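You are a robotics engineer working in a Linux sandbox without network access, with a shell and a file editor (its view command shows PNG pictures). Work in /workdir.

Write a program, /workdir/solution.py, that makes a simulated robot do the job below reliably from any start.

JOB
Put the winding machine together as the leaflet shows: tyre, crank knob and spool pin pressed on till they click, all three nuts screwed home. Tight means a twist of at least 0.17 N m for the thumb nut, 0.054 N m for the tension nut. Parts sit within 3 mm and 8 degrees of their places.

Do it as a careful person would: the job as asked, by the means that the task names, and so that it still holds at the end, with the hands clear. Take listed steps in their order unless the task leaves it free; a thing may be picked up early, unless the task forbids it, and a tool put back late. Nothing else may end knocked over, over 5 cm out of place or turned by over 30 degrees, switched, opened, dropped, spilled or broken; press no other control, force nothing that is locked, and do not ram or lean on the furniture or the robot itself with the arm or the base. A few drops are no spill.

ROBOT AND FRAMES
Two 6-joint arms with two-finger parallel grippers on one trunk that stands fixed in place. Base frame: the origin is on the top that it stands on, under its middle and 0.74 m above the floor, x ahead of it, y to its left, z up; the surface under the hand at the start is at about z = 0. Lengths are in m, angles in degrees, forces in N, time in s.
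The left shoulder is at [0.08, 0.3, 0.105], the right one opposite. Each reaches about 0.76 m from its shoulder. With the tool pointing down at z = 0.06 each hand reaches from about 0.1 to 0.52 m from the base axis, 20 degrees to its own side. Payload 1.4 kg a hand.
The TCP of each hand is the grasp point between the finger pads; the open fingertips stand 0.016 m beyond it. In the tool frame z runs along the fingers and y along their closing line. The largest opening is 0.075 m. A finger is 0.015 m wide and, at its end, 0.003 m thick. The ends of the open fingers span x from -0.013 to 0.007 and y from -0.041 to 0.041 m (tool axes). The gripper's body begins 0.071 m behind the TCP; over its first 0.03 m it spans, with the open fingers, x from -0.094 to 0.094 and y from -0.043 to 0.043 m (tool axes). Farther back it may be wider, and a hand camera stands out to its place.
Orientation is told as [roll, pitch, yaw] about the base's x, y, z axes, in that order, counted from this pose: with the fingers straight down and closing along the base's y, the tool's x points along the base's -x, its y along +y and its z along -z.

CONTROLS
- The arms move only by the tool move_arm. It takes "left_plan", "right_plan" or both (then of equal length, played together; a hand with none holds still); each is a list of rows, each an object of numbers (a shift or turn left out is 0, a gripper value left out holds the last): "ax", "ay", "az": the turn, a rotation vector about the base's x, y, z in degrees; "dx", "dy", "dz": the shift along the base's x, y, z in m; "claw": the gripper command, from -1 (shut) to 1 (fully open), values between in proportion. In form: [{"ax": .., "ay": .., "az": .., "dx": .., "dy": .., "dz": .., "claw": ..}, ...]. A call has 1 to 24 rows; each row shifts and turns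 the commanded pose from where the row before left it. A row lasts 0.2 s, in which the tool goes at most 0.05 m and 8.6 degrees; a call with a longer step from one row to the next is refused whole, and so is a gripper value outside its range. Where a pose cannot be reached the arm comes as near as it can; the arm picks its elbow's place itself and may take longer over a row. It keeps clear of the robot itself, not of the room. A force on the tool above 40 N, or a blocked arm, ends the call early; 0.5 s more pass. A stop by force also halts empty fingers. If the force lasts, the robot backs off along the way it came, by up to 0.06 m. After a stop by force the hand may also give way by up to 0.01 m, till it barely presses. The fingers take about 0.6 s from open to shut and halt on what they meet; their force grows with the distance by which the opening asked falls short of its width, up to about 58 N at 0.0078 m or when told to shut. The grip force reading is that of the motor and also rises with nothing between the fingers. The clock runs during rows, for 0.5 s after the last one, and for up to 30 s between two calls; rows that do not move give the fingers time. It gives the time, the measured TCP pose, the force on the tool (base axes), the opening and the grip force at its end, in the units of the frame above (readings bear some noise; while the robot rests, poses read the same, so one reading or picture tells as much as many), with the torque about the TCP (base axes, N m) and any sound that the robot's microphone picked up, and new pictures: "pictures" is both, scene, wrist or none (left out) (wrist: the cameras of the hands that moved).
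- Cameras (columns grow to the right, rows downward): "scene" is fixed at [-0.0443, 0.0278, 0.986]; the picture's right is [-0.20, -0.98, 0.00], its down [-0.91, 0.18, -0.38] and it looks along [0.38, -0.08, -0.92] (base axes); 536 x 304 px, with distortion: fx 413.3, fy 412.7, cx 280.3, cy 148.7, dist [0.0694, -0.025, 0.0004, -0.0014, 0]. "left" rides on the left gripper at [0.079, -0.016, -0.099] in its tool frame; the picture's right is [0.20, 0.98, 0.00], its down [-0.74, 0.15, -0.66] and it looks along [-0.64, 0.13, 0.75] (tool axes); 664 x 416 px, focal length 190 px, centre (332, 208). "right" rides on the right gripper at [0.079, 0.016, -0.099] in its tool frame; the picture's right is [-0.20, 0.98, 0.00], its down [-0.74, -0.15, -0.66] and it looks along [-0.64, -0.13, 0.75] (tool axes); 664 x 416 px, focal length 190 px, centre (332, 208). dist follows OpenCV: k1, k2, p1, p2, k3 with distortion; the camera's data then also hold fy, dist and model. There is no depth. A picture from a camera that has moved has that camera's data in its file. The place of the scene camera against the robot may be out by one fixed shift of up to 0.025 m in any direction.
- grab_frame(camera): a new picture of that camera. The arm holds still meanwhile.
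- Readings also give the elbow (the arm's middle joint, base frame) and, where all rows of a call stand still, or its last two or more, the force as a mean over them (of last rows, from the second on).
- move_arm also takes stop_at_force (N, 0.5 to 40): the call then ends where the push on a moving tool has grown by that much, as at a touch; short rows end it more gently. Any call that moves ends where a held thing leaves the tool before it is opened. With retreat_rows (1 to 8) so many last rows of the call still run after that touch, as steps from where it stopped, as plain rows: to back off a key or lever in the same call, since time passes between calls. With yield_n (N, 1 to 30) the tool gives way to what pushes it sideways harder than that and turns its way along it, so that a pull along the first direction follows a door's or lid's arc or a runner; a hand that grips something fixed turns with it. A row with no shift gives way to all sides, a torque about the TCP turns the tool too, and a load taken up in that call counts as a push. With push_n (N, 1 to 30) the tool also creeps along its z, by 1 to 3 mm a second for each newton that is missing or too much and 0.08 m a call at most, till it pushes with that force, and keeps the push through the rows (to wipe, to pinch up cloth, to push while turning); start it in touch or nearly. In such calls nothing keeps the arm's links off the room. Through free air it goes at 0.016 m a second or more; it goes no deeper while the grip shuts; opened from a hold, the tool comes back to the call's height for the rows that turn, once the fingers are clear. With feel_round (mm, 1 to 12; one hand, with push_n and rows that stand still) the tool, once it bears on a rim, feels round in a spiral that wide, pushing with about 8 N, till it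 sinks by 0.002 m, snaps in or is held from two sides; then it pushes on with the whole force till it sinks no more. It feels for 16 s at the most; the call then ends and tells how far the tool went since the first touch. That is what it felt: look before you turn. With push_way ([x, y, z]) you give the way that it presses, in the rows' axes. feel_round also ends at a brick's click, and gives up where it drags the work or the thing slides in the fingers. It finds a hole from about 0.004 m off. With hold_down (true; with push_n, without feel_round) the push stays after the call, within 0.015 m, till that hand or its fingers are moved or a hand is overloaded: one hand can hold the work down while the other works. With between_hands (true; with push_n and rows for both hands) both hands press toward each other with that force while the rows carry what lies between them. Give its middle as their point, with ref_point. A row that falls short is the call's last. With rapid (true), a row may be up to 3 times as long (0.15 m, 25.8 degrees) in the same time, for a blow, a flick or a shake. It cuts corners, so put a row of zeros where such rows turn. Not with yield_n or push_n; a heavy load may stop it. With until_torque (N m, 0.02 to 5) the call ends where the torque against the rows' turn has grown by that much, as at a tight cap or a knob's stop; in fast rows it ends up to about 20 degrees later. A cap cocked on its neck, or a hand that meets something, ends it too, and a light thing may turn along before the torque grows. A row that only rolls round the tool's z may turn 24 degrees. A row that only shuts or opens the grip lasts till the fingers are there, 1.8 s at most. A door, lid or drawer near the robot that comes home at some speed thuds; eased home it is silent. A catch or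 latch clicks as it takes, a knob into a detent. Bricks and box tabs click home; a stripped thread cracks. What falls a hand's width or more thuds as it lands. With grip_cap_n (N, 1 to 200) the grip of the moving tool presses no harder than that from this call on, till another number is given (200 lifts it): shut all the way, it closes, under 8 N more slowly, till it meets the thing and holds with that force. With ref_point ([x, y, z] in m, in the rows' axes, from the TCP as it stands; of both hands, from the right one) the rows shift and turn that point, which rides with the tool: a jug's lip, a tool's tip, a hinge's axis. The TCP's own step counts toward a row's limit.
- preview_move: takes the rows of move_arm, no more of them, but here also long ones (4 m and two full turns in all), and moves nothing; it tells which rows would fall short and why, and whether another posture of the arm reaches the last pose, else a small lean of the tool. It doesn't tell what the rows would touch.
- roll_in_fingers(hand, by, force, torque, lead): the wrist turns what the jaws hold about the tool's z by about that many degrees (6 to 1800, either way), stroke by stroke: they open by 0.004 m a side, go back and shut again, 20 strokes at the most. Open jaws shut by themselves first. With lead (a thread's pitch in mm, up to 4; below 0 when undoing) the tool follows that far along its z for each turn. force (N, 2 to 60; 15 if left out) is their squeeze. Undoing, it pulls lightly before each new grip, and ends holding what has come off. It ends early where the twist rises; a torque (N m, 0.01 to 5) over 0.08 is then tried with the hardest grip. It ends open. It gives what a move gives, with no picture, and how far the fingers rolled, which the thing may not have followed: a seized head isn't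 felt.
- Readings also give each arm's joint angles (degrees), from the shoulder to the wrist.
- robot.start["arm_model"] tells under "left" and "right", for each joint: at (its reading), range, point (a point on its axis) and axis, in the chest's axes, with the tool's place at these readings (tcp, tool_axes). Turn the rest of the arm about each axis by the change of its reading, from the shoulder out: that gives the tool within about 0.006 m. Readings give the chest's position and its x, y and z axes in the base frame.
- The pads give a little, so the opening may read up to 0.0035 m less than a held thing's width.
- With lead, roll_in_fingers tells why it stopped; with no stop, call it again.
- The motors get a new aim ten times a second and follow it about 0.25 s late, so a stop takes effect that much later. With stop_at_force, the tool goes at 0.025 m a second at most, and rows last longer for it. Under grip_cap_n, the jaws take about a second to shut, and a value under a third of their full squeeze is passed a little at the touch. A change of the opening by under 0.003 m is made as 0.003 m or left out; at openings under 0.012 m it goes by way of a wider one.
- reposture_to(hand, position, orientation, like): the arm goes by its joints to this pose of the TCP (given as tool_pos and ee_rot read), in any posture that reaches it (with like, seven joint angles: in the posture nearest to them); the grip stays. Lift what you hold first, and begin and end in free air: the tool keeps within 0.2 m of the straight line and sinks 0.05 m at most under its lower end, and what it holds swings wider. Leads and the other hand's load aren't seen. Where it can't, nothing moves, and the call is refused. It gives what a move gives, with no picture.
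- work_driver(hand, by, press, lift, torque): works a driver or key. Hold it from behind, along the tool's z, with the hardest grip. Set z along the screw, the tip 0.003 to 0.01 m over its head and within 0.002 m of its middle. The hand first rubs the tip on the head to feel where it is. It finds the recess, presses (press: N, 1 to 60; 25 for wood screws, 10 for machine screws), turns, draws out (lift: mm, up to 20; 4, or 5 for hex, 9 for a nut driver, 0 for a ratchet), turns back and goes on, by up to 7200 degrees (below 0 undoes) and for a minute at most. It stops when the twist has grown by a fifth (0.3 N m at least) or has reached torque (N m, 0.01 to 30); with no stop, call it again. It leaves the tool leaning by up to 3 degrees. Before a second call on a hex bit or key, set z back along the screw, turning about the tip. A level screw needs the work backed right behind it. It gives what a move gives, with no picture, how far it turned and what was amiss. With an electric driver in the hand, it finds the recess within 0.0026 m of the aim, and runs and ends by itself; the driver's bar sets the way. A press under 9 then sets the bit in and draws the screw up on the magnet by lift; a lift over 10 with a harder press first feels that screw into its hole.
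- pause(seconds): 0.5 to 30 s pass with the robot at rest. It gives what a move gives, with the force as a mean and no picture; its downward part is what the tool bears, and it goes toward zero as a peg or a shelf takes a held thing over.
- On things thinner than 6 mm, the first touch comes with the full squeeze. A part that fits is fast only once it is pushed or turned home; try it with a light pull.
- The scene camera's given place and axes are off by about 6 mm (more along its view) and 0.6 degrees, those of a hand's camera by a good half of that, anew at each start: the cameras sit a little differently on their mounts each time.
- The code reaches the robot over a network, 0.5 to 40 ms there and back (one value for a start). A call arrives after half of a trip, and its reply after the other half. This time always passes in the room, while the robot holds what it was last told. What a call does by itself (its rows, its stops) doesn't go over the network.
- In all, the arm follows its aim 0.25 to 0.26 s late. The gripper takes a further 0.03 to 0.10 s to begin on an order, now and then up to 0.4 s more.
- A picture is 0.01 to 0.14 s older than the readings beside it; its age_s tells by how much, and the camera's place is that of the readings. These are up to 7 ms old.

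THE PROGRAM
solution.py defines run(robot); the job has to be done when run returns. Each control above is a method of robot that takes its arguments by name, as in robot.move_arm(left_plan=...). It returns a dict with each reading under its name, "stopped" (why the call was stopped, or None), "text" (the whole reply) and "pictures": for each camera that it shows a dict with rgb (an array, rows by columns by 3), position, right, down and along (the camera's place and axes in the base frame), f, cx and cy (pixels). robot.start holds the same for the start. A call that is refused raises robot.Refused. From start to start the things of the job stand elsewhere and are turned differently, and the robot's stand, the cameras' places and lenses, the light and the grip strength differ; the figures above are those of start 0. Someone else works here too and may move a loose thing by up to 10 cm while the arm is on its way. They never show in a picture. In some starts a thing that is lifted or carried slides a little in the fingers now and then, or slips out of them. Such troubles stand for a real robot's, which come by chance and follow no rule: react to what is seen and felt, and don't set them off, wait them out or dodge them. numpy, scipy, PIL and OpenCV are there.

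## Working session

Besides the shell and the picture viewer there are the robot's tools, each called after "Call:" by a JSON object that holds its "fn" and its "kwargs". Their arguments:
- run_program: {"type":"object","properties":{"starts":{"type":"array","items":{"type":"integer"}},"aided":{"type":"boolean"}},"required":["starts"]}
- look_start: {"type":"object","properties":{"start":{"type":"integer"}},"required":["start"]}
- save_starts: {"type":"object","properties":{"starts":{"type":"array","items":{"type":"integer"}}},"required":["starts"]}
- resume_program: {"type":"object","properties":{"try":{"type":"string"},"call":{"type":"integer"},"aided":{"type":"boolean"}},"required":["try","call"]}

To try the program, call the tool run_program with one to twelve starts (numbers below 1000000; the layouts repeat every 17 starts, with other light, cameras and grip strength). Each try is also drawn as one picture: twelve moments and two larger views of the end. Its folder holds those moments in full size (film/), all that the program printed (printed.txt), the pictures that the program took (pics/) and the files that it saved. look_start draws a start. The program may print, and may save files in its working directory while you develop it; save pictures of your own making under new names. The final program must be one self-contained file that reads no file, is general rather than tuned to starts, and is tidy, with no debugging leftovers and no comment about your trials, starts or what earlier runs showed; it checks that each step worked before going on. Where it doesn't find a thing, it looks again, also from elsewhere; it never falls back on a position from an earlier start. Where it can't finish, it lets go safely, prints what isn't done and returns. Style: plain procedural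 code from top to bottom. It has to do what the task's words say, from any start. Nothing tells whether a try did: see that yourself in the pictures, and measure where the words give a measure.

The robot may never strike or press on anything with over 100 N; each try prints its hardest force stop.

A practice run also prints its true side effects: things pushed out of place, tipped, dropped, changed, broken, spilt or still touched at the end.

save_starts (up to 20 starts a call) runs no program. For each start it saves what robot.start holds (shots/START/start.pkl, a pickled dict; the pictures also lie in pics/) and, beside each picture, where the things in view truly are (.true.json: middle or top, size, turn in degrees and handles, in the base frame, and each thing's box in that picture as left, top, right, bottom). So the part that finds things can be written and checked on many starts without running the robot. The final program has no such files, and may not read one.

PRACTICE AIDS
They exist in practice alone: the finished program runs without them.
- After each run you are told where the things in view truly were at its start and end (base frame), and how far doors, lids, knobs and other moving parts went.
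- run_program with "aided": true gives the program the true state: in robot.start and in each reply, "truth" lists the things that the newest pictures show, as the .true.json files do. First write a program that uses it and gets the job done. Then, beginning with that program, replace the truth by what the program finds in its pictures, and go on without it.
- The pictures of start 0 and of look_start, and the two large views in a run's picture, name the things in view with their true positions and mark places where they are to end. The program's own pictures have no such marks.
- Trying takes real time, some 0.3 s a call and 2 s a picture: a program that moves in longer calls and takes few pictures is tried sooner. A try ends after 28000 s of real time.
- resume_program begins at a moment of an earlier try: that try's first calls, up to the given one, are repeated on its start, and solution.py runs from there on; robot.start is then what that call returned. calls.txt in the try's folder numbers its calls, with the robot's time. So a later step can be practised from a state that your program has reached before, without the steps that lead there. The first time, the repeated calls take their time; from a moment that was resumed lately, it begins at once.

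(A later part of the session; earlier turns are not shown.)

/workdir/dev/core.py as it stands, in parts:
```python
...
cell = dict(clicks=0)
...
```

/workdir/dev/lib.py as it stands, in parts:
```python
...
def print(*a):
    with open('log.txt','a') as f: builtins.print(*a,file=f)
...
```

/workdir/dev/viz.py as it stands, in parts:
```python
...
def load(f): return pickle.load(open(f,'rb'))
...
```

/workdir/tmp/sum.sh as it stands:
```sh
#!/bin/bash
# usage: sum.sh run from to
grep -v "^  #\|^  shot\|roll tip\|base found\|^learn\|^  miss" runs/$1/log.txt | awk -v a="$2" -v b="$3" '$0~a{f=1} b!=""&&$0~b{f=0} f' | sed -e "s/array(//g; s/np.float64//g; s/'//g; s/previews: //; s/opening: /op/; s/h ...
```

```bash
cd /workdir; cat src/p3*.py; nproc
```

```text
def pixels(shot, points):
    local = (points - shot['pose'][:3, 3]) @ shot['pose'][:3, :3]
    return local[..., :2] / np.maximum(local[..., 2:], 1e-4) * shot['f'] + shot['centre']


def sample(image, uv, how=cv2.INTER_LINEAR):
    return cv2.remap(image, uv.astype(np.float32), None, how)


def in_picture(shot, uv, margin=3):
    height, width = shot['image'].shape[:2]
    return (uv[..., 0] > margin) & (uv[..., 1] > margin) & (uv[..., 0] < width - margin) & (uv[..., 1] < height - margin)


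def visible_edges(shot, body, T, screens=()):
    """The body's edges in a shot: world points, pixels, normals in the picture, outline flags."""
    eye = shot['pose'][:3, 3]
    points, ways, outline = contour(body, carry(inv(T), eye))
    points, ways = carry(T, points), ways @ T[:3, :3].T
    uv = pixels(shot, points)
    keep = in_picture(shot, uv)
    for screen, where in screens:
        back = inv(where)
        keep[keep] = ~hidden(screen, carry(back, points[keep]), carry(back, eye), -0.6 * MM)
    tangent = unit(pixels(shot, points + 0.1 * MM * ways) - uv)
    return points[keep], uv[keep], np.c_[tangent[:, 1], -tangent[:, 0]][keep], outline[keep]


def edge_offsets(shot, uv, normal, reach):
    """How far along each normal the likeliest edge lies, and how clear it is (0 to 1)."""
    s = np.arange(-round(4 * reach) - 2, round(4 * reach) + 3) / 2
    spots = uv[:, None] + s[:, None] * normal[:, None]
    gx, gy = (np.float32(sample(shot[key], spots, cv2.INTER_CUBIC)) / 64 for key in ('gx', 'gy'))
    nx, ny = normal.T.astype(np.float32)[:, :, None, None]
    across, along = ((gx * nx + gy * ny) ** 2).sum(2), ((gx * ny - gy * nx) ** 2).sum(2)
    clear = np.maximum(across - along, 0) / (across + along + shot['noise'])
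    left, middle, right = (np.sqrt(across[:, k:k + len(s) - 2]) for k in range(3))
    peak = (middle >= left) & (middle >= right)
    merit = peak * clear[:, 1:-1] * np.sqrt(middle) * np.exp(-0.5 * (s[1:-1] / reach) ** 2)
    rows, best = np.arange(len(uv)), merit.argmax(1)
    left, middle, right = left[rows, best], middle[rows, best], right[rows, best]
    offset = s[best + 1] + np.clip(0.25 * (right - left) / np.maximum(2 * middle - left - right, 1e-6), -0.25, 0.25)
    return offset, (merit[rows, best] > 0) * clear[rows, best + 1]


def pixel_gradient(shot, points, normal):
    """Pixels along the normal per metre that a point moves."""
    R = shot['pose'][:3, :3]
    local = (points - shot['pose'][:3, 3]) @ R
    return np.c_[normal, -np.sum(normal * local[:, :2], 1) / local[:, 2]] * shot['f'] / local[:, 2:] @ R.T


def develop(picture):
    """A picture with its colour gradients, and per pixel the direction (as a double angle) of a sharp edge there."""
    smooth = cv2.GaussianBlur(np.float32(picture['rgb']), (0, 0), 0.5)
    gx, gy = (cv2.Scharr(smooth, cv2.CV_32F, *order, scale=1 / 32) for order in ((1, 0), (0, 1)))
    xx, yy, xy = (np.einsum('ijk,ijk->ij', a, b) for a, b in ((gx, gx), (gy, gy), (gx, gy)))
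    noise = 8 * float(np.percentile((xx + yy)[::4, ::4], 35)) + 4
    slope = np.sqrt(xx + yy)
    ridge = np.clip(3 * (slope - 0.85 * cv2.GaussianBlur(slope, (0, 0), 1.5)) / (slope + noise ** 0.5), 0, 1)
    edges = np.dstack([xx - yy, 2 * xy]) * (ridge / (xx + yy + noise / 4))[..., None]
    return dict(image=np.array(picture['rgb'], np.uint8), gx=np.int16(64 * gx), gy=np.int16(64 * gy), noise=noise, edges=edges,
                f=picture['f'], centre=np.array([picture['cx'], picture['cy']]) - 0.5)


def agreement(shot, body, T, screens, shifts, most=1000):
    """For each shift of a body, how much of its edges lies along the picture's; and how much there is to see."""
    points, _, normal, outline = visible_edges(shot, body, T, screens)
    if len(points) < 4:
        return np.zeros(len(shifts)), 0
    every = 1 + len(points) // most
    points, normal, worth = points[::every], normal[::every], np.where(outline, 1, 0.6)[::every] * every
    wanted = np.c_[normal[:, 0] ** 2 - normal[:, 1] ** 2, 2 * normal[:, 0] * normal[:, 1]] * worth[:, None]
    R, eye = shot['pose'][:3, :3], shot['pose'][:3, 3]
    lens = np.array([[shot['f'], 0, 0], [0, shot['f'], 0], [*shot['centre'], 1]])
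    u, v, depth = (np.add.outer(a, b) for a, b in zip(np.float32(shifts @ R @ lens).T, np.float32((points - eye) @ R @ lens).T))
    field = cv2.remap(shot['edges'], u / depth, v / depth, cv2.INTER_LINEAR)
    return field.reshape(len(shifts), -1) @ np.float32(wanted.ravel()), worth.sum()


def grid(x, y, z=0, step=0.6):
    """Shifts up to so many millimetres either way."""
    ticks = [np.arange(-round(reach / step), round(reach / step) + 1) * step * MM for reach in (x, y, z)]
    return np.stack(np.meshgrid(*ticks), -1).reshape(-1, 3)


def search(views, poses, shifts):
    """Of the poses, each with any of the shifts, the one whose edges agree best with the views; and how well."""
    best = -1, poses[0]
    for T in poses:
        scores = [agreement(shot, body, T @ on, screens, shifts) for shot, body, on, screens in views]
        merit = sum(score for score, _ in scores) / (sum(count for _, count in scores) + 8)
        if merit.max() > best[0]:
            best = merit.max(), frame(shifts[merit.argmax()]) @ T
    return best[1], best[0]


def edge_terms(shot, body, T, reach, screens):
    """Normal equations for the twist of a body that lays its edges on the picture's, and the share that lie on them."""
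    points, uv, normal, outline = visible_edges(shot, body, T, screens)
    if len(points) < 4:
        return np.zeros((6, 6)), np.zeros(6), np.zeros(2)
    offset, clear = edge_offsets(shot, uv, normal, reach)
    gradient = pixel_gradient(shot, points, normal)
    rates = np.c_[gradient, cross(points - T[:3, 3], gradient)]
    scatter = max(0.45, reach / 2)
    worth = np.where(outline, 1, 0.4)
    weight = worth * clear / (scatter + offset ** 2 / scatter) ** 2
    return rates.T @ (rates * weight[:, None]), rates.T @ (weight * offset), np.array([worth @ (clear / (1 + offset ** 2)), worth.sum()])


def settle(views, T, spread, reaches=(3, 2, 1.5, 1, 1), guess=None, wobble=None):
    """Fits a pose to the edges in views (shot, body, pose of the body on T, screens); spread is its prior covariance.

    Gives the pose, the information that the edges hold on it, and the share of them that were found."""
    pose = T if guess is None else guess
    for reach in reaches:
        info, pull, found = np.zeros((6, 6)), np.zeros(6), np.zeros(2)
        for shot, body, on, screens in views:
            H, b, share = edge_terms(shot, body, pose @ on, reach, screens)
            lever = screws(np.tile(pose[:3, 3], (3, 1)), np.eye(3), (pose @ on)[:3, 3])
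            lever = np.c_[np.eye(6)[:, :3], lever]
            H, b = lever.T @ H @ lever, lever.T @ b
            soften = np.eye(6) if wobble is None else np.linalg.inv(np.eye(6) + H @ wobble)
            info, pull, found = info + soften @ H, pull + soften @ b, found + share
        moved = twist_between(T, pose)
        pose = nudged(T, spread @ np.linalg.solve(np.eye(6) + info @ spread, pull + info @ moved))
    return pose, info, found[0] / (found[1] + 3)


def screws(points, axes, about):
    """As columns, the twists about a point that unit turns round the given axes cause."""
    return np.r_[cross(axes, about - points).T, axes.T]


def spread_of(shift, tilt):
    """A pose covariance from deviations along (mm) and about (degrees) the three axes."""
    return np.diag(np.r_[np.broadcast_to(shift, 3) * MM, np.radians(np.broadcast_to(tilt, 3))] ** 2)


def greenness(image):
    red, green = np.float32(image[..., 0]), np.float32(image[..., 1])
    return (green - red) / (green + red + 20)


def green_only(shot):
    """The shot with nothing in it but the base's green."""
    mask = np.clip((cv2.GaussianBlur(greenness(shot['image']), (0, 0), 1) - 0.04) * 12, 0, 1) * 200
    return dict(shot, **develop(dict(rgb=np.dstack([mask, mask]), f=shot['f'], cx=shot['centre'][0] + 0.5, cy=shot['centre'][1] + 0.5)))
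2
```

```bash
cd /workdir; for s in 7 8 12; do echo "--- $s"; tmp/sum.sh 024_start$s "===== knob" "XXXX" 230 | grep -v "^ HELD\|^LOOK\|^REST\|^PICK" | head -24; done
```

```text
--- 7
===== knob sim 266 real 267 cpu 9 rss 158
 crank merit 0.51 found 0.63 yaw 0.8 [ 54.1 -21.2 68.2] true [ 38. -22.] y1 t1 z[50, 69]
TRY knob (0, 0) start [-0.1 0.1 -0.6 0.4 0. -0.3]
 PRESSCALL 274
 STATE 5N crank true [ 38. -22.] y4 t5 z[47, 71] knob true [ 54. -22.] y119 t2 z[58, 87] h -0.9 tooltilt 0.9
 out in tool [ 0.3 -0.9 -0. ]
 PRESS 0 15 clicks 0 miss [-0.8 0.6 -4.2 -1.3 -0.7 -0.1]
 STATE pressed crank true [ 39. -22.] y4 t9 z[45, 71] knob true [ 55. -22.] y119 t3 z[57, 86] h -4.1 tooltilt 2.4
 PRESS 0 30 clicks 0 miss [ -3.2 1.9 -10.9 -2. -1.3 -0.4]
 STATE pressed crank true [ 39. -22.] y5 t13 z[43, 72] knob true [ 56. -21.] y119 t7 z[54, 84] h -10.8 tooltilt 3.3
 STATE tilted 17 crank true [ 39. -22.] y4 t20 z[42, 75] knob true [ 59. -21.] y118 t20 z[50, 84] h -7.9 tooltilt 17.7
 PRESS 17 22 clicks 1 miss [ 2. 0.9 -4.8 -1.1 -0.8 0. ]
 STATE pressed crank true [ 39. -22.] y4 t20 z[41, 75] knob true [ 58. -21.] y118 t20 z[48, 83] h -10.8 tooltilt 18.2
 STATE back crank true [ 38. -22.] y3 t2 z[49, 70] knob true [ 53. -22.] y119 t2 z[58, 87] h -2.4 tooltilt 0.4
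 pushed to -2.4 (want < 4.0 of 10.0) [-0.2 -0.6 -2.4 0.7 0.2 -0.4]
SEEN knob merit 0.47 [-0.8 0. -2. ] true [ 55. -22.] y119 t5 z[56, 86]
END sim 373 real 392 cpu 11 rss 159
--- 8
===== knob sim 229 real 239 cpu 6 rss 158
 crank merit 0.64 found 0.76 yaw 3.4 [ 53.5 -20.6 68.2] true [ 39. -21.] y4 t2 z[49, 70]
TRY knob (0, 0) start [ 0.2 0. 1.5 -0.4 -0.1 -0.1]
 PRESSCALL 254
 STATE 5N crank true [ 39. -21.] y6 t4 z[48, 70] knob true [ 54. -19.] y-91 t1 z[59, 88] h 1.0 tooltilt 1.5
 out in tool [-1. -0. 0.]
 STATE tilted 10 crank true [ 39. -20.] y5 t13 z[44, 73] knob true [ 57. -18.] y-90 t8 z[54, 85] h -1.8 tooltilt 8.4
 PRESS 10 22 clicks 0 miss [-1.3 -0.7 -3.7 -3.6 -1.4 -0.3]
 STATE pressed crank true [ 40. -20.] y6 t18 z[41, 74] knob true [ 58. -19.] y-91 t12 z[52, 83] h -7.2 tooltilt 4.6
 PRESS 10 30 clicks 1 miss [-2.3 1.1 -8.1 -5.3 -2.2 -0.3]
 STATE pressed crank true [ 40. -20.] y6 t19 z[41, 74] knob true [ 57. -18.] y-92 t14 z[50, 81] h -11.7 tooltilt 2.7
 STATE back crank true [ 39. -20.] y6 t11 z[45, 72] knob true [ 56. -18.] y-92 t11 z[53, 84] h -3.7 tooltilt 1.7
 pushed to -3.7 (want < 4.0 of 10.0) [ 0.3 -0.6 -3.7 -0.9 -0.3 -0.1]
SEEN knob merit 0.46 [0.8 0.8 1.2] true [ 55. -19.] y-92 t5 z[57, 86]
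END sim 336 real 360 cpu 9 rss 158
--- 12
===== knob sim 284 real 278 cpu 12 rss 158
 crank merit 0.66 found 0.73 yaw 2.8 [ 54.3 -20.5 67. ] true [ 39. -22.] y2 t2 z[49, 70]
TRY knob (0, 0) start [-0. 0.4 1.6 -0.2 0. 0.1]
 PRESSCALL 293
 STATE 5N crank true [ 39. -22.] y4 t6 z[47, 70] knob true [ 54. -21.] y40 t0 z[58, 86] h -0.1 tooltilt 0.5
 out in tool [-1. 0.2 0. ]
 STATE tilted 14 crank true [ 40. -23.] y4 t16 z[43, 73] knob true [ 59. -21.] y41 t14 z[51, 84] h -3.0 tooltilt 14.0
 PRESS 14 22 clicks 1 miss [-1.5 3.2 -1.4 -2.5 -1. 0. ]
 STATE pressed crank true [ 39. -22.] y4 t17 z[42, 73] knob true [ 57. -21.] y40 t12 z[50, 82] h -6.3 tooltilt 11.1
 STATE back crank true [ 38. -22.] y4 t3 z[49, 70] knob true [ 54. -21.] y40 t2 z[58, 86] h -0.4 tooltilt 1.0
 pushed to -0.4 (want < 4.0 of 10.0) [-0.3 2. -0.4 0.3 0.7 0.1]
SEEN knob merit 0.55 [ 0.8 0.8 -0.4] true [ 56. -21.] y40 t5 z[57, 86]
END sim 383 real 381 cpu 15 rss 158
```

```bash
cd /workdir; for s in 6 9; do echo "--- $s"; tmp/sum.sh 024_start$s "===== tyre" "XXXX" 200 | head -12; grep -n "shot" runs/024_start$s/log.txt | sed -n 1,3p >/dev/null; done; cat > tmp/v1.py <<'E'
import pickle,numpy as np,json,glob
for s in range(17):
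    d=pickle.load(open('/workdir/'+sorted(glob.glob('runs/01[345]_start%d'%s))[-1]+'/cell.pkl','rb'))[2]
    out=[]
    for k,v in d.items():
        for t in v:
            c=np.array(t['centre']); r=min(np.hypot(c[0]-.06,c[1]-.3),np.hypot(c[0]-.06,c[1]+.3))
            if r<0.16 or c[0]<0.14: out.append('%s(%d,%d r%d)'%(k,c[0]*1e3,c[1]*1e3,r*1e3))
    print(s,out)
E
python tmp/v1.py; cat tmp/u3.py
```

```text
--- 6
===== tyre sim 78 real 68 cpu 4 rss 157
LOOK tyre [(0.7, [136.8, 247.9, 3.8]), 0)] true [136. 249. 5.] t0
PICK tyre merit 0.66 [-4.4 4.7 0.3] {cost: 2.9, d0.0, lean: -30.0, op39.7, hv20.0, room: 4.5, rise: 0.1, elbow: 15.9, 8.0} yaw 15
NOT PICKED tyre False
LOOK tyre [(0.0, [128.9, 235.6, 2.1]), 0)] true [ 99. 289. 5.] t0
SEEK tyre None [(0.12, [266., 232., 9.])), (0.05, [422., 198., 10.])), (0.04, [452., 210., 10.])), (0.01, [440., 196., 10.]))] true [ 99. 289. 5.] t0
SEEK tyre None [(0.26, [ 334., -338., 9.])), (0.14, [ 407., -280., 8.])), (0.01, [ 400., -224., 11.]))] true [ 99. 289. 5.] t0
LOOK tyre [(0.24, [ 332.6, -340. , 9.3]), 0), (0.16, [ 356.8, -327.8, 8.7]), 0)] true [ 99. 289. 5.] t0
SEEK tyre (25, 50, 75, 90, 105, 140, 180) [(0.12, [230., 273., 19.])), (0.12, [262., 234., 10.])), (0.08, [232., 222., 18.])), (0.08, [260., 232., 13.]))] true [ 99. 289. 5.] t0
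FAILED [(tyre, (-25.5, -22), 15.6, 60, 14)]
===== wheel sim 202 real 193 cpu 14 rss 255
LOOK wheel [(0.6, [ 313.2, -210.8, 29.3]), 0)] true [ 310. -210. 29.] t0
--- 9
===== tyre sim 50 real 42 cpu 2 rss 158
LOOK tyre [(0.73, [129.4, 198.3, 4.6]), 0)] true [129. 198. 5.] t0
PICK tyre merit 0.01 [ 3.9 5.2 -0. ] {cost: 2.2, d0.0, lean: -15.0, op39.7, hv20.0, room: 4.5, rise: 0.9, elbow: 29.6, 4.0} yaw -15
NOT PICKED tyre False
LOOK tyre [(0.0, [133.5, 210. , 6.6]), 0)] true [ 51. 242. 5.] t0
SEEK tyre None [(0.02, [ 70., 416., 4.])), (0.0, [476., 339., 3.]))] true [ 51. 242. 5.] t0
SEEK tyre None [(0.21, [ 235., -200., 9.])), (0.1, [ 430., -252., 9.])), (0.02, [ 430., -195., 10.]))] true [ 51. 242. 5.] t0
LOOK tyre [(0.23, [ 234.6, -197.7, 9.7]), 0)] true [ 51. 242. 5.] t0
SEEK tyre (25, 50, 75, 90, 105, 140, 180) [(0.09, [422., 227., 20.])), (0.09, [460., 260., 16.])), (0.07, [441., 342., 19.])), (0.03, [424., 265., 9.]))] true [ 51. 242. 5.] t0
FAILED [(tyre, (-25.5, -22), 15.6, 60, 14)]
===== bobbin sim 169 real 163 cpu 12 rss 258
LOOK bobbin [(0.77, [132.5, 243.8, 6.7]), 0)] true [132. 243. 6.] t0
0 ['steel bobbin(165,195 r148)', 'crank knob(159,249 r111)']
1 ['winder spindle(136,261 r85)']
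2 ['steel bobbin(171,385 r139)', 'crank knob(201,340 r146)']
3 ['winder spindle(153,263 r100)', 'steel bobbin(193,352 r142)']
4 ['steel bobbin(186,390 r154)']
5 ['rubber tyre(140,257 r90)']
6 ['rubber tyre(151,247 r105)', 'crank knob(163,320 r104)']
7 ['steel bobbin(185,244 r136)']
8 ['crank knob(173,210 r144)']
9 ['steel bobbin(139,244 r96)', 'rubber tyre(136,199 r126)', 'crank knob(172,310 r112)']
10 ['winder spindle(151,301 r91)']
11 ['winder spindle(216,329 r158)', 'rubber tyre(114,194 r118)']
12 ['crank knob(166,352 r118)']
13 ['steel bobbin(159,285 r100)']
14 ['crank arm(205,-325 r147)', 'rubber tyre(84,155 r146)', 'crank knob(139,119 r197)']
15 ['crank knob(135,170 r150)']
16 ['winder spindle(162,244 r116)', 'rubber tyre(154,302 r94)']
import sys; sys.path.insert(0,'/workdir/dev')
from harness import *
import core; from core import *
core.check=check
class Fake:
    def preview_move(s,**k): return {}
s=9
f=Fake(); f.start=pickle.load(open('/workdir/shots/%d/start.pkl'%s,'rb')); H['truth']={}; prestock(core,f,s)
L,R=cell['arms']['left'],cell['arms']['right']; print(L['points'][:2]*1e3,np.degrees(L['limits']).round().tolist(), true_chain(L,L['q'])[1][0]*1e3)
name=sys.argv[1]
t=[t for t in cell['things'] if t['name']==name][0]; cell['things']=[t]
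for bearing in (-110,-90,-60,-30,0,30):
  out=[]
  for r in (0.045,0.055,0.07,0.085,0.1):
    t['pose']=frame(polar(L,bearing,r,0)); o='r%.0f'%(r*1e3)
    for A in (L,R):
        w=plan_grasp(A,t,cell['places'][-1]@frame(np.r_[0,0,13]*MM))
        o+=' '+A['hand'][0]+(' -' if w is None else '(l%d y%d e%d c%.1f)'%(w['lean'],wrapped(yaw_of(w['tool']@frame(R=DOWN))-bearing_from(A,t['pose'][:3,3])),w['elbow'],w['cost']))
    out.append(o)
  print(bearing,' | '.join(out),flush=True)
```

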